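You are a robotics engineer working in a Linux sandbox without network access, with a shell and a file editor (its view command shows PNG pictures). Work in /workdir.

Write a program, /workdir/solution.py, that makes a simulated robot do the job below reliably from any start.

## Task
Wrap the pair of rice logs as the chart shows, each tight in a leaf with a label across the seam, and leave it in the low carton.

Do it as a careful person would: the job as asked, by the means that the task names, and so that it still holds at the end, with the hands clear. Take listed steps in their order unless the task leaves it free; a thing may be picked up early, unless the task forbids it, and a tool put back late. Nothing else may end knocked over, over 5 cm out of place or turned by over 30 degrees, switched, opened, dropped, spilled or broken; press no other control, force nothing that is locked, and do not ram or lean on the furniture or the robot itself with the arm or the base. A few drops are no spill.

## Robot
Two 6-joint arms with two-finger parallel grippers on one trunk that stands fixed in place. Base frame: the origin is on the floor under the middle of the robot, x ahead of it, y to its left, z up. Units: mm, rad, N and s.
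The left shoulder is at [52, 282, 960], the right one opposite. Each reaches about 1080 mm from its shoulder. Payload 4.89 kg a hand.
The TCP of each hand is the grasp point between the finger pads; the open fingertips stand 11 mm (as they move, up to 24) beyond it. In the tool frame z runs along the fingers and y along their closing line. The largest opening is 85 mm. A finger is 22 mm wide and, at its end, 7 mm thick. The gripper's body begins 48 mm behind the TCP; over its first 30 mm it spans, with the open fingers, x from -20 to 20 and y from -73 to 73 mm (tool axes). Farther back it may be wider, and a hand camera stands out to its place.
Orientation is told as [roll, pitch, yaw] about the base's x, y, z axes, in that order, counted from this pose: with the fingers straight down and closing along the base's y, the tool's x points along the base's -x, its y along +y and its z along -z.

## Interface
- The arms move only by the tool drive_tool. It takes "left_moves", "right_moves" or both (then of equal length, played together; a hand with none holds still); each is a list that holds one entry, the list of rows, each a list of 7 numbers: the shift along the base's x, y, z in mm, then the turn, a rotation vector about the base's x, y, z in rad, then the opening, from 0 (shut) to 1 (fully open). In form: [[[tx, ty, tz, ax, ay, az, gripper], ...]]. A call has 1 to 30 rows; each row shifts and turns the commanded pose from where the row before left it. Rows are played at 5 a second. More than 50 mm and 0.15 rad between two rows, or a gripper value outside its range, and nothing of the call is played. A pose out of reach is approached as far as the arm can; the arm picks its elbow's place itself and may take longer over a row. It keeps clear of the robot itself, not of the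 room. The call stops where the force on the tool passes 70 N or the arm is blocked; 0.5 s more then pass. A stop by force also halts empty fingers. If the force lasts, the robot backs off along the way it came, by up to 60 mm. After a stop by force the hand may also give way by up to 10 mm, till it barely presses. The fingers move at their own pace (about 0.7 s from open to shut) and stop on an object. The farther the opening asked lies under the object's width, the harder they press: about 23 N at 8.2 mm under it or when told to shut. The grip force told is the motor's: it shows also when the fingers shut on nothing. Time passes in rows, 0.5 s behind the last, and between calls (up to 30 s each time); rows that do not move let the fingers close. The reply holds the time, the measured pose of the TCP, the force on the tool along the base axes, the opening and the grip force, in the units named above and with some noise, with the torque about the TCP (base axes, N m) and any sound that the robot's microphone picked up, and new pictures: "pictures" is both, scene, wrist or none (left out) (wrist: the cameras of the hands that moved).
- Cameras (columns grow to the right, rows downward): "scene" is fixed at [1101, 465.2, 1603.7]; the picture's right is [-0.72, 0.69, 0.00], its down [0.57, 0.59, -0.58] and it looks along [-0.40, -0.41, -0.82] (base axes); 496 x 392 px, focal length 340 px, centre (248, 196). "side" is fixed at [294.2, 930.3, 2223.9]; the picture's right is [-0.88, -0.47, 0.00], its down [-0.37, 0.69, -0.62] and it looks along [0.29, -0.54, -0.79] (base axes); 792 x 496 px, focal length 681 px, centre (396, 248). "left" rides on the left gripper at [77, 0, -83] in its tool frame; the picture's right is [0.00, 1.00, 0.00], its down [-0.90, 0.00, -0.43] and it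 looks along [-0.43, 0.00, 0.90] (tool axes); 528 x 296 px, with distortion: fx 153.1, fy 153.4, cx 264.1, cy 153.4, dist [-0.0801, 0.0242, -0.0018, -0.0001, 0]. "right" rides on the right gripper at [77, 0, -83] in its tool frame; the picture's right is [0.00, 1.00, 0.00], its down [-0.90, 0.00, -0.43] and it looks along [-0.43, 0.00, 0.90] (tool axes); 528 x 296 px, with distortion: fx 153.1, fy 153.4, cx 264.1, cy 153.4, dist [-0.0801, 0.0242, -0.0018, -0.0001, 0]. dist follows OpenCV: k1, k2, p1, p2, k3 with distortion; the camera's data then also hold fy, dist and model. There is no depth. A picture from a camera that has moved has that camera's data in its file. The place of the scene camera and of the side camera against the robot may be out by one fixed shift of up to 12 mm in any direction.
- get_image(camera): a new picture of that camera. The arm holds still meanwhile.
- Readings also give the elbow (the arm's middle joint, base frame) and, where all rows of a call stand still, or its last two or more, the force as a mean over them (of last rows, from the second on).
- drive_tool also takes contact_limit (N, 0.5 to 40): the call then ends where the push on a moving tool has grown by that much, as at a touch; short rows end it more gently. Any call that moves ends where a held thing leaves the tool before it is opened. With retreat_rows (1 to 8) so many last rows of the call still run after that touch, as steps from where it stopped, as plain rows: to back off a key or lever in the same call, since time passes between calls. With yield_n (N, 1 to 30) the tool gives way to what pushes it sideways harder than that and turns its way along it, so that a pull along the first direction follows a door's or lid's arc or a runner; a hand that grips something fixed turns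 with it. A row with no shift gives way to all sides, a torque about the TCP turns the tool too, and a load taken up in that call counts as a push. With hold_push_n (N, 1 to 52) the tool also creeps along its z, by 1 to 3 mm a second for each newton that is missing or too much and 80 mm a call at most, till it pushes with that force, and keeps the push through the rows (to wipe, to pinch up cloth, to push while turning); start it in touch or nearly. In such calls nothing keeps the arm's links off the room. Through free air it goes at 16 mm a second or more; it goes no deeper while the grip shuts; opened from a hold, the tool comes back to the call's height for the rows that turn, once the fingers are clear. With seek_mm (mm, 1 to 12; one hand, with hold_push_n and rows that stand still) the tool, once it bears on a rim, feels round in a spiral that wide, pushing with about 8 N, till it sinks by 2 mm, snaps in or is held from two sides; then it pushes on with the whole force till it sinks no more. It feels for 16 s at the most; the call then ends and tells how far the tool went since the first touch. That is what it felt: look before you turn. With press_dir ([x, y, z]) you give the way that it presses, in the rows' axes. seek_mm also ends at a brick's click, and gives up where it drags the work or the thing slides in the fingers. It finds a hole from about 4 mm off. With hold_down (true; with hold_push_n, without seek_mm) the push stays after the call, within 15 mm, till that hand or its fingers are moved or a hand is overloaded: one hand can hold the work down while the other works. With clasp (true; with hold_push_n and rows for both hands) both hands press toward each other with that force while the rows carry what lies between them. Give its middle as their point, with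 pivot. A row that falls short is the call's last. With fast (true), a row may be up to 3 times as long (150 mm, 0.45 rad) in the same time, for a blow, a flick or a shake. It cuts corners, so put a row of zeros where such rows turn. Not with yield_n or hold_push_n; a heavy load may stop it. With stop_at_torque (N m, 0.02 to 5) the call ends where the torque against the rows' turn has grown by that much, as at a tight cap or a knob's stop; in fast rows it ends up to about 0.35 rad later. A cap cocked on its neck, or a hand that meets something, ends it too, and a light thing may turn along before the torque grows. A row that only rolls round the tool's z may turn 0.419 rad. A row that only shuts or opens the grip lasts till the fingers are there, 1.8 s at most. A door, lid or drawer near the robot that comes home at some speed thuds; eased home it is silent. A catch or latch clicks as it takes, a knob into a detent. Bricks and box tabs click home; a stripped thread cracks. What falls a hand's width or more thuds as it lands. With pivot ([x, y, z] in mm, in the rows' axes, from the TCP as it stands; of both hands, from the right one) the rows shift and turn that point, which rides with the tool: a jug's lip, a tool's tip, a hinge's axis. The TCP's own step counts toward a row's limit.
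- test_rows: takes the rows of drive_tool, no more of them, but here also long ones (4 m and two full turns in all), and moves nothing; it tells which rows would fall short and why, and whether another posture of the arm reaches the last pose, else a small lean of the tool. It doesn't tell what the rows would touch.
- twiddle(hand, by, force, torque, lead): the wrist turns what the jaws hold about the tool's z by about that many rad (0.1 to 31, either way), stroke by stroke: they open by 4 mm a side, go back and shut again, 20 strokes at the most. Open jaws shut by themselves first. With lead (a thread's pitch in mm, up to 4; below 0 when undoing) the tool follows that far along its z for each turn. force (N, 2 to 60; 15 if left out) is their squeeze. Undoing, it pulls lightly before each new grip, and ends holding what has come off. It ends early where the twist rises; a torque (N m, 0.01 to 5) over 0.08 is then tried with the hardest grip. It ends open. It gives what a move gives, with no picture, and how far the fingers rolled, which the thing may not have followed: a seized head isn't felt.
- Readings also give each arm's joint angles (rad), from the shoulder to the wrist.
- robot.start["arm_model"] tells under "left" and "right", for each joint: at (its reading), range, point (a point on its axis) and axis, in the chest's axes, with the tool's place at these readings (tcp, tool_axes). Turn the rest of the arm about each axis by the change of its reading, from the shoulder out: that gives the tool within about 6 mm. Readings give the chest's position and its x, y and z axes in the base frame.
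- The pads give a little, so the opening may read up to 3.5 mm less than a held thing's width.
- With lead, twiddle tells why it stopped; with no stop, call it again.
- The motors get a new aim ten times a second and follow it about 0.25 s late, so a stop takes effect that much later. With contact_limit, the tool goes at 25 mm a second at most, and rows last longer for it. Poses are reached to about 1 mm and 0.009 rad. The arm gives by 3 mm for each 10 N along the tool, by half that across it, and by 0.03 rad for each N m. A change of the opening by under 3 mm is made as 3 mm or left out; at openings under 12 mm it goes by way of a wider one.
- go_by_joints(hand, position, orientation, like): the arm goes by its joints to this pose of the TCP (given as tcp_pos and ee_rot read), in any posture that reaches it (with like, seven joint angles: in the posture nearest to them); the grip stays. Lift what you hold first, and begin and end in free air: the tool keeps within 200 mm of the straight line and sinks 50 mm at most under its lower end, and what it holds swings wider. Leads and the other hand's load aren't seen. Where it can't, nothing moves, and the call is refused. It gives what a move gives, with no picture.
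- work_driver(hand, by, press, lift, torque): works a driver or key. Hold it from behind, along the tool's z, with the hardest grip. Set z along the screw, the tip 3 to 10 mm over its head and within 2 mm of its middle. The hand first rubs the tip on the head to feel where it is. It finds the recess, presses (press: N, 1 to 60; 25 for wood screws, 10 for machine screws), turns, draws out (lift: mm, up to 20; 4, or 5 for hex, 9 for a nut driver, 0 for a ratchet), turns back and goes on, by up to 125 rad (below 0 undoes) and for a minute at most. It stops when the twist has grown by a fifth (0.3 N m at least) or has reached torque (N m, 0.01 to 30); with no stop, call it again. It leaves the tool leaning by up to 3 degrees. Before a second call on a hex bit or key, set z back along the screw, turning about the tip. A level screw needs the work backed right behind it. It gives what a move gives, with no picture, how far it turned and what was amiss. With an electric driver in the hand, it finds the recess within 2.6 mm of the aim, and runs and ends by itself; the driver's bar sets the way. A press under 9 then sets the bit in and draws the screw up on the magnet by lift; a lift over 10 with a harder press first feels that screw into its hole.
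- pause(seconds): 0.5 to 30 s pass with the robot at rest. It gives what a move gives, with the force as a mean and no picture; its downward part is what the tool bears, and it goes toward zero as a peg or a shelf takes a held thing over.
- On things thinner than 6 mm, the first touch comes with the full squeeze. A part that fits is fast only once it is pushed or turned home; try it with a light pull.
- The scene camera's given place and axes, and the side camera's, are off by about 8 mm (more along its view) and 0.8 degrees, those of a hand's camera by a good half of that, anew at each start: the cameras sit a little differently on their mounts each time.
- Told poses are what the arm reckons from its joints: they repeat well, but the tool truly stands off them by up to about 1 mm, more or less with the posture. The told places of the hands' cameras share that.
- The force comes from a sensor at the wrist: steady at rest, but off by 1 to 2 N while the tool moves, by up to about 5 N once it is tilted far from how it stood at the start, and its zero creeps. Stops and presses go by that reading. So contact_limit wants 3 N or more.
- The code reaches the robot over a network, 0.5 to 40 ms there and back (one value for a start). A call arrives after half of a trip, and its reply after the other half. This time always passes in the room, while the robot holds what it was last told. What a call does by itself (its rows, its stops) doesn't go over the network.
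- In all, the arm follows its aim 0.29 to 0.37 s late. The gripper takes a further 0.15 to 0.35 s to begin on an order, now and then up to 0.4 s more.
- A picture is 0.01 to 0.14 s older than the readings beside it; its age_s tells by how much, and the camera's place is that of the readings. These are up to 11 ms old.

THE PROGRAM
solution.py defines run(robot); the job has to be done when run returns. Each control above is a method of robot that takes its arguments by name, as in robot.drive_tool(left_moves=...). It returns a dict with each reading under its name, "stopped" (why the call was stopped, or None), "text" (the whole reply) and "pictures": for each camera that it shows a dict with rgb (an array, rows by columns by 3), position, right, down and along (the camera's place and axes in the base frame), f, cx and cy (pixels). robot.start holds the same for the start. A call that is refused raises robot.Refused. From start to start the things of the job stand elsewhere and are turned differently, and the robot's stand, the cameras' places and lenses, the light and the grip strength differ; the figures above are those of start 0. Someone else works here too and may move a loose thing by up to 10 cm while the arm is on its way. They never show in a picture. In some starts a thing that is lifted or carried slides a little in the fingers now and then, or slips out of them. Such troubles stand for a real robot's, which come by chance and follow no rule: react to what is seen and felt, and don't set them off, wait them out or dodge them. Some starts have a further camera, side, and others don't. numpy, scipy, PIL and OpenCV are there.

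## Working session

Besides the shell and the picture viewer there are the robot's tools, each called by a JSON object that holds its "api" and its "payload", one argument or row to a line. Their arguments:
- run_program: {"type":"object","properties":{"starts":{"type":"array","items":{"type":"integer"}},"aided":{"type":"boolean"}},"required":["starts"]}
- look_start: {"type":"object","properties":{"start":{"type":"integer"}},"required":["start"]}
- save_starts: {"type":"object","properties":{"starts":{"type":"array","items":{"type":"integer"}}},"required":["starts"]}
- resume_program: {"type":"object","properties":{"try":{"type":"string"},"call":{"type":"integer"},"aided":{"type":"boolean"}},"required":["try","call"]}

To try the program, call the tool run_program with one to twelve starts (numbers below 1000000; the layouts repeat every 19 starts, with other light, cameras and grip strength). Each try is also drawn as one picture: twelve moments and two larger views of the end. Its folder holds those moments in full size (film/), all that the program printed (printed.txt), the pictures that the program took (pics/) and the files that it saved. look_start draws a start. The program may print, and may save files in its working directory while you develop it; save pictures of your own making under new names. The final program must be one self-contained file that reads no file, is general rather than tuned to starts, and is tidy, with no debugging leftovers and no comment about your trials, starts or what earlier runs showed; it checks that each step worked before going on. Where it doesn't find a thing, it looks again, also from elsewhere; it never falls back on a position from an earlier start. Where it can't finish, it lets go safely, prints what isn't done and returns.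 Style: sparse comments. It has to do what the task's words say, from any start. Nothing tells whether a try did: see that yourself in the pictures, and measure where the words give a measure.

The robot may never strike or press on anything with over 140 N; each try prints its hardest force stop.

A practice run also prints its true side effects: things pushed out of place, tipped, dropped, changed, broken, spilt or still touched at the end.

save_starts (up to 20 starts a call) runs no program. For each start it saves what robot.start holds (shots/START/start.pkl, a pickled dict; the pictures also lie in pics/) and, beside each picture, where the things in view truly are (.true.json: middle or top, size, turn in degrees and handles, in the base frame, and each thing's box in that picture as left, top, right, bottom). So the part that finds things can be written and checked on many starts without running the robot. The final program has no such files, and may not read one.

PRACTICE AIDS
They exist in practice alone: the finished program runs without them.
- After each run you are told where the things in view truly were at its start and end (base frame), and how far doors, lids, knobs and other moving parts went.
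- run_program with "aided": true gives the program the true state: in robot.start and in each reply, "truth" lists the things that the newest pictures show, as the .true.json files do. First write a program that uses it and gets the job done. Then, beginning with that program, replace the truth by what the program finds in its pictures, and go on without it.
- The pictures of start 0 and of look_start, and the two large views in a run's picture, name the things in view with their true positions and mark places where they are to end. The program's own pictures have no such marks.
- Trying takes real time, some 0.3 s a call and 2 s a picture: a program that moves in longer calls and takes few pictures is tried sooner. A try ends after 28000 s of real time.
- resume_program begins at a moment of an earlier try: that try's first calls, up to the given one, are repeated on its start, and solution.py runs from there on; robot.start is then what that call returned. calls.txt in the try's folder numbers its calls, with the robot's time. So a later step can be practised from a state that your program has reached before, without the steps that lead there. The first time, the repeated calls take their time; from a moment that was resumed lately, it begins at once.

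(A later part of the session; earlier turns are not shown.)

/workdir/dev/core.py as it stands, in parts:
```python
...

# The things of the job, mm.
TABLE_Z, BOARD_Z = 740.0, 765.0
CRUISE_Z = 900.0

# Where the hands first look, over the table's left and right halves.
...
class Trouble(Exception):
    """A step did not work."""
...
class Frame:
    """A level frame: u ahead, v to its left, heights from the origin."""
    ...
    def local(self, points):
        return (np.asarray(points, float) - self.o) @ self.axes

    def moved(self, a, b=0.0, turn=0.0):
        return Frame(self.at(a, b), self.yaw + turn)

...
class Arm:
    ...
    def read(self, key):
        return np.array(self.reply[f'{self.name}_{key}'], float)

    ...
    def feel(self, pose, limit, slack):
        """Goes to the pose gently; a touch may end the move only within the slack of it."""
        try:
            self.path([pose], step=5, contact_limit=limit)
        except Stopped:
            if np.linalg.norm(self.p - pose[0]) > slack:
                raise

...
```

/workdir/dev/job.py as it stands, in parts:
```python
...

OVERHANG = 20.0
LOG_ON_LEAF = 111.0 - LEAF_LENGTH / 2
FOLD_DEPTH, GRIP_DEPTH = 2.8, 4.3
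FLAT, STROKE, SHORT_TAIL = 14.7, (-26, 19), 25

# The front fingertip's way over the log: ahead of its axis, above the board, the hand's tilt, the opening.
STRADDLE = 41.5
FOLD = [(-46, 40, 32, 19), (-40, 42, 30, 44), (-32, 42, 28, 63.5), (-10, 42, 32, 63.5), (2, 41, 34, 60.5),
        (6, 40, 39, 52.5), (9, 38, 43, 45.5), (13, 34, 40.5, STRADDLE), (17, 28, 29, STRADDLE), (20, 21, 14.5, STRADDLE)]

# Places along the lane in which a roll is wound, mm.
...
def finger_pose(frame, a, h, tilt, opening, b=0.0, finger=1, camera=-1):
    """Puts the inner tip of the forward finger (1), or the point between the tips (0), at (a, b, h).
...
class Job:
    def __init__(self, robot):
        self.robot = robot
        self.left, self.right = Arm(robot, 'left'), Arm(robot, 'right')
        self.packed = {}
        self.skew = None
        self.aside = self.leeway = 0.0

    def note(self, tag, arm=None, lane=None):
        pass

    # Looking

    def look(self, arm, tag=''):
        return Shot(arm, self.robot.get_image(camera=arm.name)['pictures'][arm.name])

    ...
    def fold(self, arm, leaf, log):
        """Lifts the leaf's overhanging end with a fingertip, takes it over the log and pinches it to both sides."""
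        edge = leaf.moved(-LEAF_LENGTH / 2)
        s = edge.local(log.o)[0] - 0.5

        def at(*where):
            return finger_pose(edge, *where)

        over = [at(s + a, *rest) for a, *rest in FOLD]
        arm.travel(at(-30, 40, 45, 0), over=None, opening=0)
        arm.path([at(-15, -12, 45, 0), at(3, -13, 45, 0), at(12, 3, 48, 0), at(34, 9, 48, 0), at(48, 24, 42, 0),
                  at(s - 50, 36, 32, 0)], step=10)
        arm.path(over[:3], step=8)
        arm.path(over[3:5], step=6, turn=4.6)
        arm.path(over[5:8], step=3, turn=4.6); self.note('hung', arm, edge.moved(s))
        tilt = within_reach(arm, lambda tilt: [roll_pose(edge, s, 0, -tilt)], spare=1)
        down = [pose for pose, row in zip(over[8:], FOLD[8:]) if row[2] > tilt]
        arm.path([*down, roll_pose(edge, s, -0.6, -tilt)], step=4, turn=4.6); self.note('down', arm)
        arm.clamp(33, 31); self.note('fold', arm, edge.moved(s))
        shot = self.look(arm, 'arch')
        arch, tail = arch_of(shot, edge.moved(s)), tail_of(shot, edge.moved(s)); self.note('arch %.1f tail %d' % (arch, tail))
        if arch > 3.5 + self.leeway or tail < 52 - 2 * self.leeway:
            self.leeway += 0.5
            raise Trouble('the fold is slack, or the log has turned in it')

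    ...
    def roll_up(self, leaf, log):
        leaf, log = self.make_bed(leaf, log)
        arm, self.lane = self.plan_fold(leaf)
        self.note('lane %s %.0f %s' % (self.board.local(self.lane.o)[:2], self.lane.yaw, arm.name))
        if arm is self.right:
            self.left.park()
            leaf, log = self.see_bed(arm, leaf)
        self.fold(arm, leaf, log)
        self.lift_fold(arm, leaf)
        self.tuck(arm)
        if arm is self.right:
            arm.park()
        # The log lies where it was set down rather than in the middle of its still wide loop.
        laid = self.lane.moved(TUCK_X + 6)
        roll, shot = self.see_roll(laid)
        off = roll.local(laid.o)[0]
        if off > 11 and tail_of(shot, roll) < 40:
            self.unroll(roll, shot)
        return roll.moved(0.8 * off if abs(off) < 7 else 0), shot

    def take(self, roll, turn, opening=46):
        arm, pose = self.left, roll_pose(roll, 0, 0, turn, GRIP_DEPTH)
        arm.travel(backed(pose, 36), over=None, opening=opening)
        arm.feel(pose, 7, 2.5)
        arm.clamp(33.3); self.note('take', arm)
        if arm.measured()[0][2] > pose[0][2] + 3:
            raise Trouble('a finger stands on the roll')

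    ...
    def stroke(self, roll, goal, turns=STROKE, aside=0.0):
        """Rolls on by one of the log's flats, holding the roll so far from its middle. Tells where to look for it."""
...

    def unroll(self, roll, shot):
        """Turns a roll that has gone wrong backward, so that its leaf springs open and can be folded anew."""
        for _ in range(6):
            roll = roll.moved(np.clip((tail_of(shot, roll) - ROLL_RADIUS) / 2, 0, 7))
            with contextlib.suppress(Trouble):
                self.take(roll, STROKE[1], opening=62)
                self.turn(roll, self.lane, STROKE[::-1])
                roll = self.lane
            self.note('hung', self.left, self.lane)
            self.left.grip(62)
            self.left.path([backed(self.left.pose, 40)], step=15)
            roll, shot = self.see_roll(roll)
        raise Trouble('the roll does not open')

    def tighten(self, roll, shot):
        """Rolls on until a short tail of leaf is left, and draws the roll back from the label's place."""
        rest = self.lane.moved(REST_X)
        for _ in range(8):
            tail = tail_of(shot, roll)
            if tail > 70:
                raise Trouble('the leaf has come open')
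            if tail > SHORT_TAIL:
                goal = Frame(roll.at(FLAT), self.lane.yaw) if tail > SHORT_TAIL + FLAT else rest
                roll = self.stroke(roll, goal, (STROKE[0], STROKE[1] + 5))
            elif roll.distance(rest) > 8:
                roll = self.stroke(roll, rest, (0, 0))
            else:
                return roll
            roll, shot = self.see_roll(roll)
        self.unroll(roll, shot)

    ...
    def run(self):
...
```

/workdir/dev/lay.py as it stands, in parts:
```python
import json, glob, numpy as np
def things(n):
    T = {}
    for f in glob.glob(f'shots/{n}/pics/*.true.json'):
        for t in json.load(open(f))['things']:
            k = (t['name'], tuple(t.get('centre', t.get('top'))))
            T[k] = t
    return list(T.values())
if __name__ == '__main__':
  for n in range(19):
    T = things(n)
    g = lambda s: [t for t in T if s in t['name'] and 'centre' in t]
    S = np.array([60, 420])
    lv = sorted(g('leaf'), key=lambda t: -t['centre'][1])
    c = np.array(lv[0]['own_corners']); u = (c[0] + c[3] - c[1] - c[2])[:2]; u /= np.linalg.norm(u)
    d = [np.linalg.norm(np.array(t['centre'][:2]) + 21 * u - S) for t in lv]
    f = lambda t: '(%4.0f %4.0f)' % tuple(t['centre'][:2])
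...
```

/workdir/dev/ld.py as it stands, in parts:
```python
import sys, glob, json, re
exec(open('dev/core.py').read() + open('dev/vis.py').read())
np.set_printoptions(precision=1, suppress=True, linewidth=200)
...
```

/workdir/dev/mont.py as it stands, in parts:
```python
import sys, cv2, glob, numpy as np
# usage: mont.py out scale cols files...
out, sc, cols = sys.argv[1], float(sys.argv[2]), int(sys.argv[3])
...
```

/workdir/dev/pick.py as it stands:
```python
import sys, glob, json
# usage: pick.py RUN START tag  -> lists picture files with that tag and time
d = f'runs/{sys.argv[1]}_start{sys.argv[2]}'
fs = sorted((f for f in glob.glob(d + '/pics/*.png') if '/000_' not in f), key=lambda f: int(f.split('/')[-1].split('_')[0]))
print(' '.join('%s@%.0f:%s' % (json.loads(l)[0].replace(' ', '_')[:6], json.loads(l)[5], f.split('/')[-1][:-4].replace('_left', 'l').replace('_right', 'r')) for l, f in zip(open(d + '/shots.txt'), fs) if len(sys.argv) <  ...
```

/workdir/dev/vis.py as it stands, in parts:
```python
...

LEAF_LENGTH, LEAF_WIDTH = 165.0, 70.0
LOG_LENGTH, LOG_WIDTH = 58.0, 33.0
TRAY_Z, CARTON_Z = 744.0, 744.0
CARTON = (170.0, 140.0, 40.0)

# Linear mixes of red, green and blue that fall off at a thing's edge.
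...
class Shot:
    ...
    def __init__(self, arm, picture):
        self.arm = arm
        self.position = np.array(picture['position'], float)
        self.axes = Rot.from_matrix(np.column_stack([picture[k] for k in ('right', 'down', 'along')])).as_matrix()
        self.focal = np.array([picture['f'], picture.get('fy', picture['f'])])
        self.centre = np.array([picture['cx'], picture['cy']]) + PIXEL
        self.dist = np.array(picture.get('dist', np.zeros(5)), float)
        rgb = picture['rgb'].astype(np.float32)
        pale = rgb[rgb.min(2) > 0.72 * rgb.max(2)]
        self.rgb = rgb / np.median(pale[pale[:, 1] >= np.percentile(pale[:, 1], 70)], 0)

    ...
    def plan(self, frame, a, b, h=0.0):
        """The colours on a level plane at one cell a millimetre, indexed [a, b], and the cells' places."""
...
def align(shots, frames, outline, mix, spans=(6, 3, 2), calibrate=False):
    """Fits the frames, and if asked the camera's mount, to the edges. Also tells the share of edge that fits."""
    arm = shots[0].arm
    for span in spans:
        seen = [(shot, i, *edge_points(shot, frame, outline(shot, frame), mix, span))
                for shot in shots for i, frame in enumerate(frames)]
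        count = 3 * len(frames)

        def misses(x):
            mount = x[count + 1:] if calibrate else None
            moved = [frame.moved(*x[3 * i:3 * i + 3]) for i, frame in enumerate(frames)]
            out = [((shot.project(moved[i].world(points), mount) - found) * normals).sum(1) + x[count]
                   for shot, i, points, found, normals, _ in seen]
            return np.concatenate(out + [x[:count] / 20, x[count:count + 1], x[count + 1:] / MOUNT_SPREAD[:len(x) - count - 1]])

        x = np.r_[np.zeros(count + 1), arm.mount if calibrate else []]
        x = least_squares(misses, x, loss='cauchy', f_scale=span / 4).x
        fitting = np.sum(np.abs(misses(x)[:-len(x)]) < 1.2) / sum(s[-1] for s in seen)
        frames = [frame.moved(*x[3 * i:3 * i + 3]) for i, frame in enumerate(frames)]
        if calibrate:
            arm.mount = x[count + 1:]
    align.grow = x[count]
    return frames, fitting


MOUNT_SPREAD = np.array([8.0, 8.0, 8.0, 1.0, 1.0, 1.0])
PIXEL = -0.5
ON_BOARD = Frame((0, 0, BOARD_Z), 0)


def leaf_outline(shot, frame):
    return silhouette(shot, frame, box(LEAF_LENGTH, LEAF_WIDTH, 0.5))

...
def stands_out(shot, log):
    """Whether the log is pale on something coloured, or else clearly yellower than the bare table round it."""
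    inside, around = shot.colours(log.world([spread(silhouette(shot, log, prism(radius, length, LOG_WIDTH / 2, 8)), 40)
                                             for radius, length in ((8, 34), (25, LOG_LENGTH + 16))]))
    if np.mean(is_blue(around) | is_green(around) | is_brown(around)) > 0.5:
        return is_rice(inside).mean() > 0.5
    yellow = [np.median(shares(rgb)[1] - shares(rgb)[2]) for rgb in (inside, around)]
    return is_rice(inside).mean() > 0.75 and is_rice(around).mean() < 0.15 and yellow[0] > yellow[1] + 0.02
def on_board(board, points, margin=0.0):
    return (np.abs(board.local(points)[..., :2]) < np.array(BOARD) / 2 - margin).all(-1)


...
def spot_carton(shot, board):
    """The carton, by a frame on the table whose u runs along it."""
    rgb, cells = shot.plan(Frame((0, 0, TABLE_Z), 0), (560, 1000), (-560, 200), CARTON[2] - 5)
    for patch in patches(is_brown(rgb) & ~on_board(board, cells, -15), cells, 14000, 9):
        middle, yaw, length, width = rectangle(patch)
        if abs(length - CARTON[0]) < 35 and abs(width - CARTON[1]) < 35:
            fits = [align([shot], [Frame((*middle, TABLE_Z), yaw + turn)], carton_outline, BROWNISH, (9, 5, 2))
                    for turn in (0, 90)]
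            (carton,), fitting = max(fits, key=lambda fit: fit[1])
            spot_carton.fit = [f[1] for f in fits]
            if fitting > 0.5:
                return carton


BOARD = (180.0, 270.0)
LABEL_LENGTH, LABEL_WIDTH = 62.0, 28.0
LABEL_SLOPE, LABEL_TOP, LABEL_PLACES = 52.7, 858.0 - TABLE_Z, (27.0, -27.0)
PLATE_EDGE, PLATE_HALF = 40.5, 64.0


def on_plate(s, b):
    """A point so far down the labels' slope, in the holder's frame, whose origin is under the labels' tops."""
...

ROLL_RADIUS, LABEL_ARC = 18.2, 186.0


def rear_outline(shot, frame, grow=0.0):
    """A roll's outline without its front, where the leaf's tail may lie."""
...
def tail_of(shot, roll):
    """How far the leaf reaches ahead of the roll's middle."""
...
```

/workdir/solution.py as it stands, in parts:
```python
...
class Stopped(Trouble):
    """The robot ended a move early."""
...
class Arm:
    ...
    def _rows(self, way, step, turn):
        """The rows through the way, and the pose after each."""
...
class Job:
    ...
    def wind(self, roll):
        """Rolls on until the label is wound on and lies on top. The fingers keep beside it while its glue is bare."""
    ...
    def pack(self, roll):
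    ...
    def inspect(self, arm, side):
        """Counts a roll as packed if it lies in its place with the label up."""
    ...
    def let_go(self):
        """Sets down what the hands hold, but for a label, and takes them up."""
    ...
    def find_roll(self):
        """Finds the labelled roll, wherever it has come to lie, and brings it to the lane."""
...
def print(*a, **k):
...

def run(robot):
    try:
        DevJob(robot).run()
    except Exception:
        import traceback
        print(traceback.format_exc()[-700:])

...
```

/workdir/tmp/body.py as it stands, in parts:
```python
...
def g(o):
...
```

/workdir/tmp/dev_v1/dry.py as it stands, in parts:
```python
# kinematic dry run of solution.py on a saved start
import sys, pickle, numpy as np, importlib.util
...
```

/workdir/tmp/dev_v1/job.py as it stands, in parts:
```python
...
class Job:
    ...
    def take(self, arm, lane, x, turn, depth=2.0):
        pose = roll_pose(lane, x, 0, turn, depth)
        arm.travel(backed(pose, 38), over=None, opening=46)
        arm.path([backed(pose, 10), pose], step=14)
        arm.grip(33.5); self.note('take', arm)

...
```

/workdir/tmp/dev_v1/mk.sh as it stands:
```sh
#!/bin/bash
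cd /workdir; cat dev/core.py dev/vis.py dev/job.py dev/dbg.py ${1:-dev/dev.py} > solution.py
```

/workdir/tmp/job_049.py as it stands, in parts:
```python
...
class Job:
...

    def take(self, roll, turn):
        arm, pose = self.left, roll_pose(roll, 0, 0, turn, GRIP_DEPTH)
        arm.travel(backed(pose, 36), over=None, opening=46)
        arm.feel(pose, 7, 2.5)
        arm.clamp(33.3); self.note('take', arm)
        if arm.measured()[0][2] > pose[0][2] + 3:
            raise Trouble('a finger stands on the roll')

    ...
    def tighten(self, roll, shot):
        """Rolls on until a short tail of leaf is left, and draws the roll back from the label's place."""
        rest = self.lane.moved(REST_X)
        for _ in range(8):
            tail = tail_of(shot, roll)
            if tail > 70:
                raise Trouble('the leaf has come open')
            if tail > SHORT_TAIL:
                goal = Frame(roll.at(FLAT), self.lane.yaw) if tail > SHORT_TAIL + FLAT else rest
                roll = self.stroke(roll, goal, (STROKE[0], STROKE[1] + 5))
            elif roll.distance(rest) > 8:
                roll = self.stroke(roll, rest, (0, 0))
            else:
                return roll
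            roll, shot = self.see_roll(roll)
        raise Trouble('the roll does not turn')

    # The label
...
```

```bash
cd /workdir && grep -n "tail_of\|arch_of" dev/dry2.py
```

```text
61:              spot_blue=lambda s: holder, spot_holder=sh, spot_roll=lambda s, g, *a: g, spot_board=sb, supported=lambda s, b, t: t, spot_label=lambda s, g: g, arch_of=lambda *a: 1,
62:              tail_of=lambda *a: (41, 24, 17, 17, 17, 17)[st['strokes'] % 6], label_turn=lambda *a: 180 if st['strokes'] % 6 else 0,
```

{"api": "resume_program", "payload": {
  "try": "049_start349",
  "call": 61,
  "aided": true
}}

```text
start 349: the program ran to its end; ended at 319 s after 167 calls; force stops 0; side effects: none; picture: runs/053_start349/film.png
truly, at the start (base frame, mm): low carton top [764.0, -217.0, 744.0], turned -103.0 degrees; long banana leaf middle [805.0, 191.0, 765.0], its own corners [[892.0, 215.0, 765.0], [728.0, 237.0, 765.0], [719.0, 167.0, 765.0], [883.0, 146.0, 765.0]], 100% lying open; long banana leaf middle [790.0, 72.0, 765.0], its own corners [[876.0, 96.0, 765.0], [713.0, 118.0, 765.0], [703.0, 48.0, 765.0], [867.0, 27.0, 765.0]], 100% lying open; sticky rice log middle [735.0, 380.0, 760.0], turned 18.0 degrees; sticky rice log middle [802.0, 402.0, 760.0], turned 18.0 degrees; sticky label middle [891.0, -197.0, 834.0], its own corners [[868.0, -202.0, 858.0], [888.0, -221.0, 858.0], [913.0, -193.0, 809.0], [893.0, -174.0, 809.0]], 71% lying open; sticky label middle [931.0, -234.0, 834.0], its own corners [[908.0, -238.0, 858.0], [928.0, -257.0, 858.0], [953.0, -229.0, 809.0], [933.0, -211.0, 809.0]], 73% lying open; small blue tray middle [769.0, 391.0, 745.0], turned -72.0 degrees; low carton middle [764.0, -217.0, 760.0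], turned -103.0 degrees; wrapping board middle [825.0, 128.0, 752.0], turned -97.0 degrees
truly, at the end (base frame, mm): low carton top [764.0, -217.0, 744.0], turned -103.0 degrees; long banana leaf middle [819.0, 207.0, 788.0], its own corners [[853.0, 204.0, 765.0], [841.0, 150.0, 802.0], [773.0, 166.0, 795.0], [788.0, 229.0, 765.0]], 58% lying open; long banana leaf middle [790.0, 72.0, 765.0], its own corners [[876.0, 96.0, 765.0], [713.0, 118.0, 765.0], [703.0, 48.0, 765.0], [867.0, 27.0, 765.0]], 100% lying open; sticky rice log middle [830.0, 203.0, 782.0], turned 86.0 degrees; sticky rice log middle [802.0, 402.0, 760.0], turned 18.0 degrees; sticky label middle [891.0, -197.0, 834.0], its own corners [[868.0, -202.0, 858.0], [888.0, -221.0, 858.0], [913.0, -193.0, 809.0], [893.0, -174.0, 809.0]], 71% lying open; sticky label middle [931.0, -234.0, 834.0], its own corners [[908.0, -238.0, 858.0], [928.0, -257.0, 858.0], [953.0, -229.0, 809.0], [933.0, -211.0, 809.0]], 73% lying open; wrapping board middle [825.0, 128.0, 752.0], turned -97.0 degrees; small blue tray middle [769.0, 391.0, 745.0], turned -72.0 degrees; wrapping chart middle [1076.0, 281.0, 873.0], turned -83.0 degrees; low carton middle [764.0, -217.0, 760.0], turned -103.0 degrees; label holder middle [957.0, -165.0, 791.0], turned -42.0 degrees
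```

```bash
cd /workdir && cut -c1-150 runs/053_start349/log.txt | head -50; python3 dev/pick.py 053 349 0 330
```

```text
roll [-33.4   3.5] yaw -0.4 tail 29 turn 180 fit 1.00 1.00 | in(-29/-28 h1 b-1) out(-12/-6 h0 b4) top 41
take t115 Fz1 w36.0 g18
hung t117 Fz-0 w35.6 g15 | in(5/6 h0 b-4) out(-14/-3 h0 b3) top 40 log(-1 -2 h18) box 34
roll [-24.6  -3.7] yaw 4.0 tail 53 turn 180 fit 0.77 0.73 | in(5/9 h0 b-4) out(-14/-3 h1 b3) top 36 log(-1 -2 h17) box 33
take t127 Fz3 w36.4 g18
hung t129 Fz3 w34.9 g11 | in(12/12 h0 b-2) out(-6/-2 h0 b3) top 36 log(-0 0 h18) box 44
roll [-13.7   2.6] yaw -12.3 tail 12 turn 180 fit 0.93 0.37 | in(31/37 h3 b2) out(-11/-6 h0 b3) top 36 log(-7 0 h17) box 46
take t139 Fz0 w36.8 g18
hung t142 Fz2 w36.0 g18 | in(27/28 h2 b9) out(-7/5 h0 b0) top 36 log(-0 -1 h17) box 34
roll [-15.9  -5.3] yaw 8.4 tail 15 turn 180 fit 0.80 0.51 | in(42/48 h14 b5) out(-9/4 h0 b-0) top 36 log(-0 -1 h17) box 34
take t153 Fz3 w36.8 g19
hung t155 Fz2 w35.1 g13 | in(33/34 h5 b3) out(-1/1 h0 b0) top 36 log(-1 1 h18) box 45
roll [-14.1  -1.4] yaw -15.2 tail 14 turn 180 fit 0.93 0.35 | in(44/34 h10 b-11) out(-6/-8 h0 b-1) top 35
take t165 Fz-0 w36.4 g19
hung t167 Fz1 w35.6 g16 | in(29/28 h6 b8) out(-1/-1 h0 b-2) top 37 log(0 4 h18) box 37
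roll [-11.5  -1.9] yaw -18.7 tail 14 turn 180 fit 0.87 0.30 | in(43/42 h12 b-2) out(-5/-7 h0 b-3) top 35
take t178 Fz2 w36.8 g20
hung t181 Fz1 w36.0 g16 | in(24/37 h2 b14) out(-4/-0 h0 b2) top 36
roll [-19.  -0.] yaw -2.2 tail 14 turn 180 fit 0.90 0.41 | in(40/46 h16 b9) out(-9/-6 h0 b2) top 38
Trouble the roll does not open
trouble | in(40/46 h16 b9) out(-9/-6 h0 b2) top 38
roll [-1.9 21.2] yaw -69.0 tail 47 turn 180 fit 1.00 0.63 | in(40/46 h16 b9) out(-9/-6 h0 b2) top 38
A stroke failed: stopped in row 8 (left hand): the force on the tool changed by as much as was asked; the commanded pose now lies on the row's line, a
roll [-2.5 20.5] yaw -73.0 tail 49 turn 180 fit 1.00 0.67 | in(40/47 h15 b10) out(-10/-6 h0 b2) top 38
A stroke failed: stopped in row 7 (left hand): the force on the tool changed by as much as was asked; the commanded pose now lies on the row's line, a
roll [-2.9 20.8] yaw -73.2 tail 50 turn 180 fit 1.00 0.65 | in(40/47 h15 b11) out(-10/-6 h0 b2) top 38
A stroke failed: stopped in row 8 (left hand): the force on the tool changed by as much as was asked; the commanded pose now lies on the row's line, a
roll [-3.3 22.5] yaw -70.5 tail 50 turn 180 fit 1.00 0.76 | in(38/47 h15 b13) out(-9/-6 h0 b2) top 38
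A stroke failed: stopped in row 8 (left hand): the force on the tool changed by as much as was asked; the commanded pose now lies on the row's line, a
roll [-3.4 22.5] yaw -69.9 tail 50 turn 180 fit 1.00 0.76 | in(38/47 h14 b13) out(-9/-6 h0 b2) top 38
A stroke failed: stopped in row 8 (left hand): the force on the tool changed by as much as was asked; the commanded pose now lies on the row's line, a
roll [-3.7 22.1] yaw -71.9 tail 50 turn 180 fit 1.00 0.73 | in(38/47 h13 b12) out(-10/-5 h0 b2) top 36
A stroke failed: stopped in row 7 (left hand): the force on the tool changed by as much as was asked; the commanded pose now lies on the row's line, a
roll [-3.8 22.7] yaw -69.5 tail 51 turn 180 fit 1.00 0.76 | in(37/47 h13 b12) out(-10/-5 h0 b2) top 36
A stroke failed: stopped in row 8 (left hand): the force on the tool changed by as much as was asked; the commanded pose now lies on the row's line, a
roll [-3.9 23. ] yaw -69.1 tail 50 turn 180 fit 1.00 0.78 | in(37/47 h14 b13) out(-10/-5 h0 b2) top 37
A stroke failed: stopped in row 8 (left hand): the force on the tool changed by as much as was asked; the commanded pose now lies on the row's line, a
roll [-4.1 23.2] yaw -68.6 tail 51 turn 180 fit 1.00 0.78 | in(36/47 h14 b14) out(-10/-5 h0 b2) top 37
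hung t266 Fz1 w58.0 g40 | in(42/49 h32 b13) out(-10/-6 h0 b2) top 69 log(-5 17 h17) box 47
roll [-3.5 21.3] yaw -73.4 tail 48 turn 180 fit 1.00 0.63 | in(39/45 h14 b9) out(-11/-8 h0 b3) top 37 log(-5 17 h17) box 47
hung t276 Fz-1 w57.3 g40 | in(43/48 h35 b7) out(-11/-9 h0 b3) top 71 log(-5 15 h16) box 47
roll [-5.3 23.4] yaw -76.2 tail 51 turn 180 fit 0.90 0.69 | in(45/48 h21 b6) out(-10/-10 h0 b4) top 46 log(-5 16 h17) box 47
hung t286 Fz1 w58.8 g40 | in(44/47 h35 b6) out(-10/-11 h0 b4) top 72 log(-5 17 h17) box 47
roll [-6.4 26.4] yaw -78.3 tail 51 turn 180 fit 0.90 0.76 | in(46/46 h26 b7) out(-11/-17 h0 b5) top 47 log(-6 18 h17) box 47
hung t296 Fz-0 w58.8 g40 | in(40/48 h38 b3) out(-10/-22 h0 b6) top 74 log(-7 20 h17) box 47
roll [-6.6 28.5] yaw -81.6 tail 51 turn 180 fit 0.90 0.71 | in(46/44 h27 b6) out(-10/-21 h0 b8) top 47 log(-7 21 h17) box 47
hung t305 Fz-1 w59.2 g40 | in(38/47 h40 b-2) out(-10/-25 h0 b9) top 76 log(-7 22 h17) box 47
roll [-6.1 29.7] yaw -85.6 tail 51 turn 180 fit 0.90 0.71 | in(47/41 h28 b5) out(-10/-24 h0 b10) top 48 log(-7 22 h17) box 47
hung t315 Fz0 w58.8 g39 | in(35/44 h43 b-3) out(-10/-28 h0 b11) top 78 log(-6 23 h17) box 47
roll [-9.1 31.4] yaw -86.1 tail 51 turn 180 fit 0.87 0.65 | in(45/38 h34 b5) out(-10/-27 h0 b12) top 50 log(-6 23 h17) box 47
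roll@109:080l dbg@117:082l roll@121:089l dbg@129:093l roll@133:099l dbg@142:104l roll@146:110l dbg@155:115l roll@160:121l dbg@167:125l roll@172:131l dbg@181:135l roll@185:141l dbg@185:146l log@191:147l roll@195:153l roll@204:156l roll@212:162l roll@220:169l roll@228:176l roll@236:182l roll@244:189l roll@252:196l roll@260:202l dbg@266:209l roll@270:214l dbg@276:219l roll@280:224l dbg@286:228l roll@290:234l dbg@296:238l roll@300:243l dbg@305:247l roll@309:253l dbg@315:257l roll@319:262l
```

```bash
cd /workdir && P=runs/053_start349/pics; python3 dev/mont.py tmp/m.png 1.6 3 $P/082_left.png:130,40,400,260 $P/089_left.png:130,40,400,260 $P/099_left.png:130,40,400,260 $P/110_left.png:130,40,400,260 $P/141_left.png:130,40,400,260 $P/153_left.png:130,40,400,260
```

```text
(no output)
```

View /workdir/tmp/m.png

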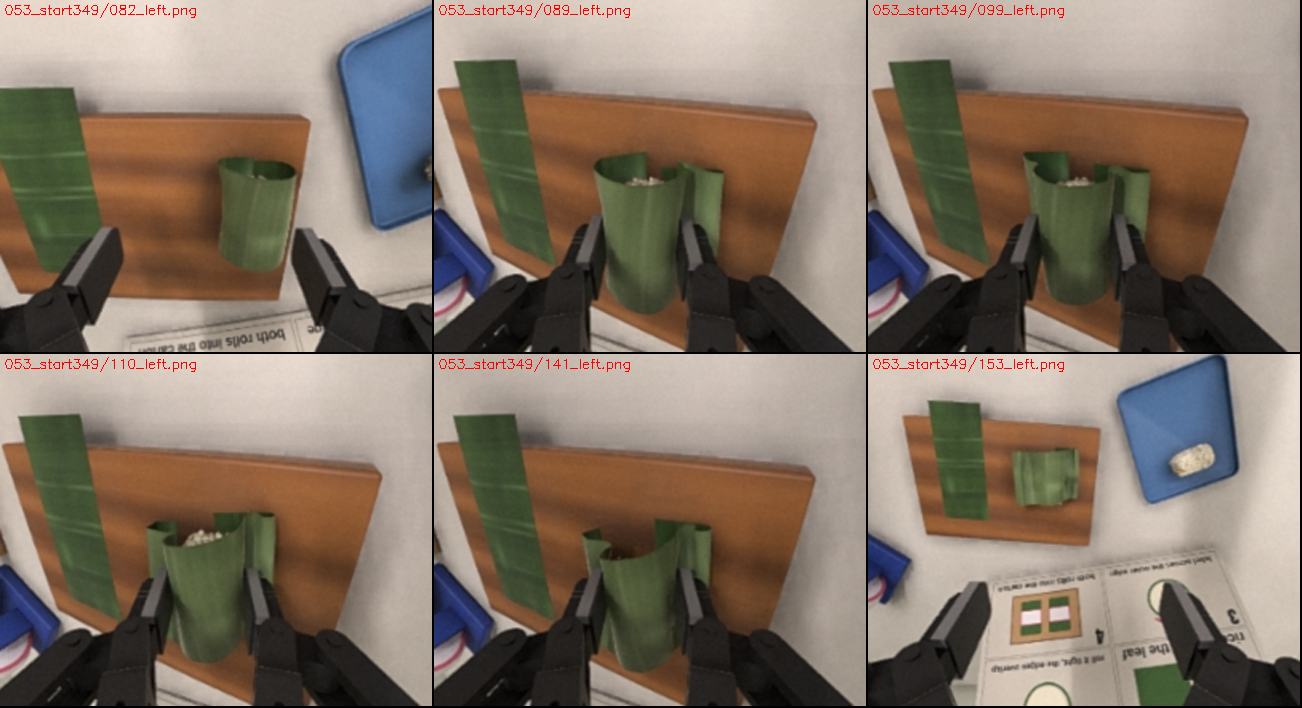

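```bash
cd /workdir && python3 - <<'E'
import re
p='dev/job.py'; s=open(p).read()
def rep(a,b):
    global s
    assert s.count(a)==1,(s.count(a),a)
    s=s.replace(a,b)
rep('''        if off > 11 and tail_of(shot, roll) < 40:
            self.unroll(roll, shot)
''','')
rep("def take(self, roll, turn, opening=46):","def take(self, roll, turn):")
rep("over=None, opening=opening)\n        arm.feel(pose, 7, 2.5)","over=None, opening=46)\n        arm.feel(pose, 7, 2.5)")
i,j=s.index("    def unroll("),s.index("    def tighten(")
s=s[:i]+s[j:]
rep("        self.unroll(roll, shot)\n","        raise Trouble('the roll does not turn')\n")
rep('''        edge = leaf.moved(-LEAF_LENGTH / 2)
        s = edge.local(log.o)[0] - 0.5

        def at(*where):
            return finger_pose(edge, *where)

        over = [at(s + a, *rest) for a, *rest in FOLD]
''','''        def at(*where):
            return finger_pose(edge, *where)

        edge = leaf.moved(-LEAF_LENGTH / 2)
        s = edge.local(log.o)[0] - 0.5
        over = [at(s + a, *rest) for a, *rest in FOLD]
''')
rep('''# The front fingertip's way over the log: ahead of its axis, above the board, the hand's tilt, the opening.
STRADDLE = 41.5
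FOLD = [(-46, 40, 32, 19), (-40, 42, 30, 44), (-32, 42, 28, 63.5), (-10, 42, 32, 63.5), (2, 41, 34, 60.5),
        (6, 40, 39, 52.5), (9, 38, 43, 45.5), (13, 34, 40.5, STRADDLE), (17, 28, 29, STRADDLE), (20, 21, 14.5, STRADDLE)]
''','''# The front fingertip's way over the log: ahead of its axis, above the board, the hand's tilt, the opening.
FOLD = [(-46, 40, 32, 19), (-40, 42, 30, 44), (-32, 42, 28, 63.5), (-10, 42, 32, 63.5), (2, 41, 34, 60.5),
        (6, 40, 39, 52.5), (9, 38, 43, 45.5), (13, 34, 40.5, 41.5), (17, 28, 29, 41.5), (20, 21, 14.5, 41.5)]
''')
rep('''OVERHANG = 20.0
LOG_ON_LEAF = 111.0 - LEAF_LENGTH / 2
FOLD_DEPTH, GRIP_DEPTH = 2.8, 4.3
FLAT, STROKE, SHORT_TAIL = 14.7, (-26, 19), 25
''','''OVERHANG = 20.0
LOG_ON_LEAF = 111.0 - LEAF_LENGTH / 2
FOLD_DEPTH, GRIP_DEPTH = 2.8, 4.3
FLAT, SHORT_TAIL = 14.7, 25.0
STROKE = (-26, 19)
''')
rep('''        self.packed = {}
        self.skew = None
        self.aside = self.leeway = 0.0
''','''        self.board = self.carton = self.holder = self.lane = None
        self.labels, self.spare_leaves, self.packed = [], [], {}
        self.labelled = False
        self.skew = None  # of the label in the right hand, if there is one
        self.aside = self.leeway = 0.0
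''')
open(p,'w').write(s)

p='dev/vis.py'; s=open(p).read()
rep('''

MOUNT_SPREAD = np.array([8.0, 8.0, 8.0, 1.0, 1.0, 1.0])
PIXEL = -0.5
ON_BOARD = Frame((0, 0, BOARD_Z), 0)

''','\n')
rep('''BOARD = (180.0, 270.0)
LABEL_LENGTH, LABEL_WIDTH = 62.0, 28.0
LABEL_SLOPE, LABEL_TOP, LABEL_PLACES = 52.7, 858.0 - TABLE_Z, (27.0, -27.0)
PLATE_EDGE, PLATE_HALF = 40.5, 64.0


''','')
rep('''ROLL_RADIUS, LABEL_ARC = 18.2, 186.0


''','')
rep('''LEAF_LENGTH, LEAF_WIDTH = 165.0, 70.0
LOG_LENGTH, LOG_WIDTH = 58.0, 33.0
TRAY_Z, CARTON_Z = 744.0, 744.0
CARTON = (170.0, 140.0, 40.0)
''','''ON_BOARD, ON_TABLE = Frame((0, 0, BOARD_Z), 0), Frame((0, 0, TABLE_Z), 0)

# How far a hand camera may sit off its told place, mm and degrees.
MOUNT_SPREAD = np.array([8.0, 8.0, 8.0, 1.0, 1.0, 1.0])
''')
s=s.replace("shot.plan(Frame((0, 0, TABLE_Z), 0),","shot.plan(ON_TABLE,")
rep("picture['cy']]) + PIXEL","picture['cy']]) - 0.5")
rep("yellow[1] + 0.02\ndef on_board","yellow[1] + 0.02\n\n\ndef on_board")
rep("    align.grow = x[count]\n","")
open(p,'w').write(s)

p='dev/core.py'; s=open(p).read()
rep('''# The things of the job, mm.
TABLE_Z, BOARD_Z = 740.0, 765.0
CRUISE_Z = 900.0
''','''# Heights and sizes of the things, mm, and angles, degrees.
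TABLE_Z, BOARD_Z, TRAY_Z, CARTON_Z, CRUISE_Z = 740.0, 765.0, 744.0, 744.0, 900.0
BOARD, CARTON = (180.0, 270.0), (170.0, 140.0, 40.0)
LEAF_LENGTH, LEAF_WIDTH = 165.0, 70.0
LOG_LENGTH, LOG_WIDTH, ROLL_RADIUS = 58.0, 33.0, 18.2
LABEL_LENGTH, LABEL_WIDTH, LABEL_ARC = 62.0, 28.0, 186.0
LABEL_SLOPE, LABEL_TOP, LABEL_PLACES = 52.7, 118.0, (27.0, -27.0)
PLATE_EDGE, PLATE_HALF = 40.5, 64.0
''')
s='''"""Wraps two rice logs in leaves, labels them across the seam and lays them in the carton.

Each log is laid across a leaf whose end hangs over the board's edge. A fingertip takes that end
over the log, the hand tucks it under, and the roll is turned on stroke by stroke. The other hand
holds a label on the board, glue up, and the roll takes it up as it turns.
"""
'''+s
open(p,'w').write(s)
E
cat > dev/final.py <<'E'
import re
s = ''.join(open(f'dev/{n}.py').read() for n in ('core', 'vis', 'job'))
s = s.replace("    def note(self, tag, arm=None, lane=None):\n        pass\n\n", '')
s = re.sub(r"\n *self\.note\(.*", '', s)
s = re.sub(r"; self\.note\(.*", '', s)
s = re.sub(r"\n *spot_\w+\.fit = .*", '', s)
s = s.replace("def look(self, arm, tag=''):", "def look(self, arm):")
s = re.sub(r"self\.look\((\w+), (?:'\w+'|name)\)", r"self.look(\1)", s)
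s = s.rstrip('\n') + "\n\n\ndef run(robot):\n    Job(robot).run()\n"
assert 'note' not in s and '.fit ' not in s
open('solution.py', 'w').write(s)
E
sed -i "s/tail_of=lambda \*a: (41, 24, 17, 17, 17, 17)\[st\['strokes'\] % 6\]/tail_of=lambda *a: 55 if __import__('sys')._getframe(1).f_code.co_name == 'fold' else (41, 24, 17, 17, 17, 17)[st['strokes'] % 6]/" dev/dry2.py
sed -n 1,12p dev/dry2.py | cut -c1-160; python3 dev/dry2.py 0 7 12 2>&1 | cut -c1-260; python3 dev/final.py; python3 -m pyflakes solution.py 2>&1 | head; wc solution.py; awk 'length > 130' solution.py | wc -l; awk '{print length}' solution.py | sort -n | tail -3
```

```text
# kinematic dry run with the finders replaced by the truth
import sys, pickle, numpy as np
sys.path.insert(0, 'dev')
from lay import things
ns = {}
for f in ('core', 'vis', 'job', 'kin'): exec(open(f'dev/{f}.py').read(), ns)
globals().update({k: v for k, v in ns.items() if not k.startswith('__')})
np.set_printoptions(precision=1, suppress=True, linewidth=200)
class Fake:
    class Refused(Exception): pass
    def __init__(s, n):
        s.start = pickle.load(open(f'shots/{n}/start.pkl', 'rb'))
0 t396 232 (17, 'right', ['travel', 'carry', 'pack']) (154, 'right', ['grip', 'put_label', 'make_roll']) 
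     spare [(10, 'left'), (-24, 'right')]; spare [(10, 'left'), (10, 'right')]; Both rolls are wrapped, labelled and in the carton.;
7 t398 234 (0, 'right', ['travel', 'find', 'carry']) (154, 'right', ['grip', 'put_label', 'make_roll']) 
     spare [(10, 'left'), (-76, 'right')]; spare [(10, 'left'), (-19, 'right')]; Both rolls are wrapped, labelled and in the carton.;
12 t411 237 (5, 'left', ['travel', 'park', 'roll_up']) (154, 'right', ['grip', 'put_label', 'make_roll']) 
     spare [(10, 'left'), (-5, 'right')]; spare [(-1, 'left'), (10, 'right')]; Both rolls are wrapped, labelled and in the carton.;
python3.13: No module named pyflakes
 1260  7016 56336 solution.py
4
131
134
135
```

```bash
cd /workdir && cat dev/e24.py; grep -E '"carry"' runs/049_start360/trace.txt | cut -c1-110 | head -10; grep -n -B3 -A3 "^carry" runs/049_start360/log.txt | head -9
```

```text
import inspect
_traced = Arm.path
FAULTS = {}
def faulty(self, way, *a, **k):
    names = [s.function for s in inspect.stack(0)[1:4]]
    for key, (want, share, test) in list(FAULTS.items()):
        if names[:len(want)] == want and self.holding and test(self, way):
            del FAULTS[key]
            rows, poses = self._rows(way, k.get('step', 45) if key != 'log' else 8, k.get('turn', 8.3))
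            i = share(self, poses)
            _traced(self, poses[:i + 1]); _traced(self, [(self.p, self.R, self.width + 8)])
            print('INJECTED', key, self.p)
            raise Stopped('injected')
    _traced(self, way, *a, **k)
Arm.path = faulty
def run(robot):
    job = DevJob(robot)
    far = lambda arm, way: np.linalg.norm(way[-1][0] - arm.p) > 60
    gap = lambda b: lambda arm, poses: int(np.argmin([abs(job.board.local(p[0])[1] - b) for p in poses]))
    if int(abs(robot.start['left_tcp_pos'][0]) * 10) % 2 == PICK:
        FAULTS.update(log=(['travel', 'lay_log'], gap(172), far), carry=(['travel', 'carry'], gap(-160), far))
    else:
        FAULTS.update(hop=(['put_label'], lambda arm, poses: len(poses) * 2 // 3, lambda arm, way: arm.name == 'left'))
    try:
        job.run()
    except Exception:
        import traceback
        print(traceback.format_exc()[-700:])
["left", ["travel", "park", "carry"], 252.6, [599.9, 434.9, 980.1], [-0.3, -0.1, -0.4], [0.2, -0.1, 0.0], [0.3
["right", ["travel", "find", "carry"], 256.3, [766.5, 66.8, 847.7], [0.1, 1.2, -0.0], [-0.0, 0.4, -0.0], [0.9,
["right", ["travel", "carry", "pack"], 257.9, [784.4, 82.8, 838.5], [0.5, -1.2, 0.3], [0.4, -0.1, -0.3], [0.5,
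["right", ["feel", "carry", "pack"], 260.2, [784.4, 82.8, 800.5], [-0.6, 0.1, -0.3], [-0.3, -0.1, 0.1], [0.9, 
["right", ["grip", "clamp", "carry"], 261.7, [784.4, 82.8, 800.5], [-0.5, 0.1, -0.1], [-0.2, -0.1, 0.1], [1.0,
["right", ["carry", "pack", "make_roll"], 262.5, [784.4, 82.8, 812.5], [-0.5, 0.2, -0.6], [-0.2, -0.1, 0.1], [
["right", ["travel", "carry", "pack"], 265.4, [738.8, -298.2, 833.5], [-0.4, -0.4, 0.2], [-0.2, -0.2, 0.1], [0
["right", ["travel", "carry", "pack"], 266.4, [738.8, -298.4, 833.5], [-0.4, 0.1, -0.2], [0.1, 0.2, 0.1], [0.9
["right", ["feel", "carry", "pack"], 269.3, [738.8, -298.4, 779.5], [-0.2, 0.1, -0.5], [-0.3, -0.2, 0.1], [0.0
["right", ["grip", "carry", "pack"], 270.6, [738.8, -298.4, 779.5], [-0.3, 0.1, -0.4], [-0.3, -0.2, 0.1], [0.6
31-roll [33.9  0.4] yaw -0.5 tail 14 turn -29 fit 0.77 0.51
32-take t243 Fz3 w37.6 g13
33-roll [32.3  0.3] yaw -0.4 tail 14 turn 0 fit 0.77 0.53
34:carry right 0
35-take t262 Fz1 w36.1 g8
36-aim [-0.2 -0.2  0. ] 0.77
37-packed [-0.1 -0.3  0. ] 0
--
65-roll [39.8  1.4] yaw -4.5 tail 13 turn -38 fit 0.77 0.48
```

```bash
cd /workdir && cat > tmp/b.py <<'E'
import inspect
_t = Arm.path
todo = [1]
def faulty(self, way, *a, **k):
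    names = [s.function for s in inspect.stack(0)[1:3]]
    if todo and names == ['travel', 'carry'] and self.holding and np.linalg.norm(way[-1][0] - self.p) > 60:
        todo.pop()
        rows, poses = self._rows(way, 8, 8.3)
        i = int(np.argmin([abs(p[0][1] + 70) for p in poses]))
        _t(self, poses[:i + 1]); _t(self, [(self.p, self.R, self.width + 8)])
        print('INJECTED', self.p)
        raise Stopped('injected')
    _t(self, way, *a, **k)
Arm.path = faulty
job.labelled = True
roll = g.moved(32)
for n in range(5):
    try:
        job.pack(job.wind(roll if not n else job.find_roll()))
        break
    except Trouble as e:
        print('Trying again', e)
        job.let_go()
print(job.packed)
E
python3 dev/pick.py 049 360 235 257; python3 dev/res.py 049 360 249.5 tmp/b.py && python3 -m py_compile solution.py
```

```text
roll@237:155l roll@249:164l roll@256:168r
call ['135', '249.2', 's', 'get_image']
```

{"api": "resume_program", "payload": {
  "try": "049_start360",
  "call": 135
}}

```text
start 360: the program ran to its end; ended at 365 s after 72 calls; force stops 0; side effects: none; picture: runs/054_start360/film.png
truly, at the start (base frame, mm): low carton top [756.0, -277.0, 744.0], turned -128.0 degrees; long banana leaf middle [796.0, 113.0, 765.0], its own corners [[879.0, 147.0, 765.0], [714.0, 149.0, 765.0], [713.0, 79.0, 765.0], [878.0, 77.0, 765.0]], 100% lying open; long banana leaf middle [795.0, -7.0, 765.0], its own corners [[878.0, 27.0, 765.0], [713.0, 29.0, 765.0], [712.0, -41.0, 765.0], [877.0, -43.0, 765.0]], 100% lying open; sticky rice log middle [808.0, 342.0, 760.0], turned 3.0 degrees; sticky rice log middle [878.0, 345.0, 760.0], turned 3.0 degrees; sticky label middle [922.0, -238.0, 834.0], its own corners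 [[903.0, -252.0, 858.0], [930.0, -261.0, 858.0], [941.0, -225.0, 809.0], [915.0, -217.0, 809.0]], 70% lying open; sticky label middle [974.0, -255.0, 834.0], its own corners [[955.0, -269.0, 858.0], [981.0, -277.0, 858.0], [993.0, -242.0, 809.0], [966.0, -233.0, 809.0]], 71% lying open; low carton middle [756.0, -277.0, 760.0], turned -128.0 degrees
truly, at the end (base frame, mm): low carton top [756.0, -277.0, 744.0], turned -128.0 degrees; long banana leaf middle [735.0, -301.0, 763.0], its own corners [[766.0, -324.0, 782.0], [757.0, -324.0, 746.0], [701.0, -282.0, 747.0], [714.0, -277.0, 782.0]], 27% lying open; long banana leaf middle [795.0, -7.0, 765.0], its own corners [[878.0, 27.0, 765.0], [713.0, 29.0, 765.0], [712.0, -41.0, 765.0], [877.0, -43.0, 765.0]], 100% lying open; sticky rice log middle [738.0, -298.0, 761.0], turned -130.0 degrees; sticky rice log middle [878.0, 345.0, 760.0], turned 3.0 degrees; sticky label middle [737.0, -297.0, 772.0], its own corners [[760.0, -293.0, 760.0], [738.0, -276.0, 758.0], [713.0, -302.0, 762.0], [735.0, -320.0, 761.0]], 70% lying open; sticky label middle [974.0, -255.0, 834.0], its own corners [[955.0, -269.0, 858.0], [981.0, -277.0, 858.0], [993.0, -242.0, 809.0], [966.0, -233.0, 809.0]], 71% lying open; low carton middle [756.0, -277.0, 760.0], turned -128.0 degrees; small blue tray middle [843.0, 343.0, 745.0], turned -87.0 degrees
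```

```bash
cd /workdir && cut -c1-150 runs/054_start360/log.txt; sed -n '/^class Job/,/^    def lay_log/p' <(python3 dev/final.py; cat solution.py) | head -30; python3 - <<'E'
import ast
t=ast.parse(open('/workdir/solution.py').read())
names={n.id for n in ast.walk(t) if isinstance(n,ast.Name) and isinstance(n.ctx,ast.Load)}|{n.attr for n in ast.walk(t) if isinstance(n,ast.Attribute) and isinstance(n.ctx,ast.Load)}
for n in ast.walk(t):
    if isinstance(n,(ast.FunctionDef,ast.ClassDef)) and n.name not in names and not n.name.startswith('__'): print('unused def',n.name)
    if isinstance(n,ast.FunctionDef):
        loads={m.id for m in ast.walk(n) if isinstance(m,ast.Name) and isinstance(m.ctx,ast.Load)}
        for m in ast.walk(n):
            if isinstance(m,ast.Name) and isinstance(m.ctx,ast.Store) and m.id not in loads and m.id!='_': print('unused var',n.name,m.id)
        for a in n.args.args:
            if a.arg not in loads and a.arg!='self': print('unused arg',n.name,a.arg)
for n in t.body:
    if isinstance(n,ast.Assign):
        for m in ast.walk(n):
            if isinstance(m,ast.Name) and isinstance(m.ctx,ast.Store) and m.id not in names: print('unused const',m.id)
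E
awk 'length > 126 {print NR": "$0}' solution.py
```

```text
roll [32.3  0.5] yaw -0.2 tail 14 turn 0 fit 0.77 0.57
carry right 0
take t262 Fz0 w36.1 g8
INJECTED [766.2 -69.8 833.5]
Trying again injected
roll [262.9   2.2] yaw 0.4 tail 19 turn 180 fit 1.00 0.63
carry left 0
take t290 Fz1 w37.2 g11
roll [0.8 1.6] yaw -0.3 tail 14 turn 180 fit 1.00 0.81
take t306 Fz2 w35.7 g8
roll [15.5  0.8] yaw -0.3 tail 14 turn -94 fit 0.77 0.52
take t318 Fz5 w35.7 g6
roll [27.6  1.6] yaw -0.7 tail 13 turn -51 fit 0.77 0.65
take t332 Fz3 w37.2 g13
roll [34.4  0. ] yaw -1.1 tail 15 turn 0 fit 0.77 0.56
carry right 0
take t350 Fz-0 w36.1 g8
aim [-0.1 -0.4  0. ] 0.77
packed [ 0.6 -1.   0. ] 0
{1: <<run_path>.Frame object at 0x7f569deabd20>}
class Job:
    def __init__(self, robot):
        self.robot = robot
        self.left, self.right = Arm(robot, 'left'), Arm(robot, 'right')
        self.board = self.carton = self.holder = self.lane = None
        self.labels, self.spare_leaves, self.packed = [], [], {}
        self.labelled = False
        self.skew = None  # of the label in the right hand, if there is one
        self.aside = self.leeway = 0.0

    # Looking

    def look(self, arm):
        return Shot(arm, self.robot.get_image(camera=arm.name)['pictures'][arm.name])

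    def find(self, arm, name, spot, first, target):
        """What spot finds from the first pose or, failing that, from other sides."""
        distance = np.linalg.norm(first[0] - target) + 40
        for pose in (first, arm.view(target, distance, 35), arm.view(target, distance, -35, 10)):
            arm.travel(pose, over=None if np.linalg.norm(pose[0] - arm.p) < 130 else CRUISE_Z, opening=FULL_OPEN)
            found = spot(self.look(arm))
            if found:
                return found
        raise Trouble(f'the {name} is not in sight')

    def calibrate(self, arm, overview, leaves):
        """Fits the hand camera's mount to the leaves as seen from several sides."""
        shots = [overview]
        for roll in (-85, 0, 85):
            arm.travel(arm.view((leaves[0].o + leaves[1].o) / 2, 130, roll, 10, 25), over=None)
unused arg label_outline shot
unused arg label_outline frame
421:             return np.concatenate(out + [x[:count] / 20, x[count:count + 1], x[count + 1:] / MOUNT_SPREAD[:len(x) - count - 1]])
445:             if abs(length - LEAF_LENGTH) < 30 and abs(width - LEAF_WIDTH) < 15 and all(leaf.distance(other) > 40 for other in leaves):
638:     ring = [[(ROLL_RADIUS * sin(t), b, ROLL_RADIUS * (1 + cos(t))) for b in (-27, -23, 23, 27, *range(-8, 9, 2))] for t in turns]
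833:             (seen,), fitting = align([shot], [found.facing(leaf.yaw) if found.distance(leaf) < 50 else leaf], leaf_outline, LEAFY)
923:         return within_reach(self.right, lambda skew: [pinch_pose(self.holder, self.labels[0], skew, back) for back in (0, 50)])
936:             spare = min(self.left.spare(roll_pose(lane, -10, 30, -40), roll_pose(lane, END_X + 15, 0, 25), roll_pose(lane, END_X, 30)),
1082:         right.path([label_pose(lane, LABEL_TIP_X + d, h, self.skew) for d, h in ((60, 60), (40, 40), (15, 15), (0, 7.5))], step=15)
1201:             logs = [supported(shot, self.board, log) for log in spot_logs(shot, Frame((0, 0, TRAY_Z), 0), (560, 975), (-200, 700))]
```

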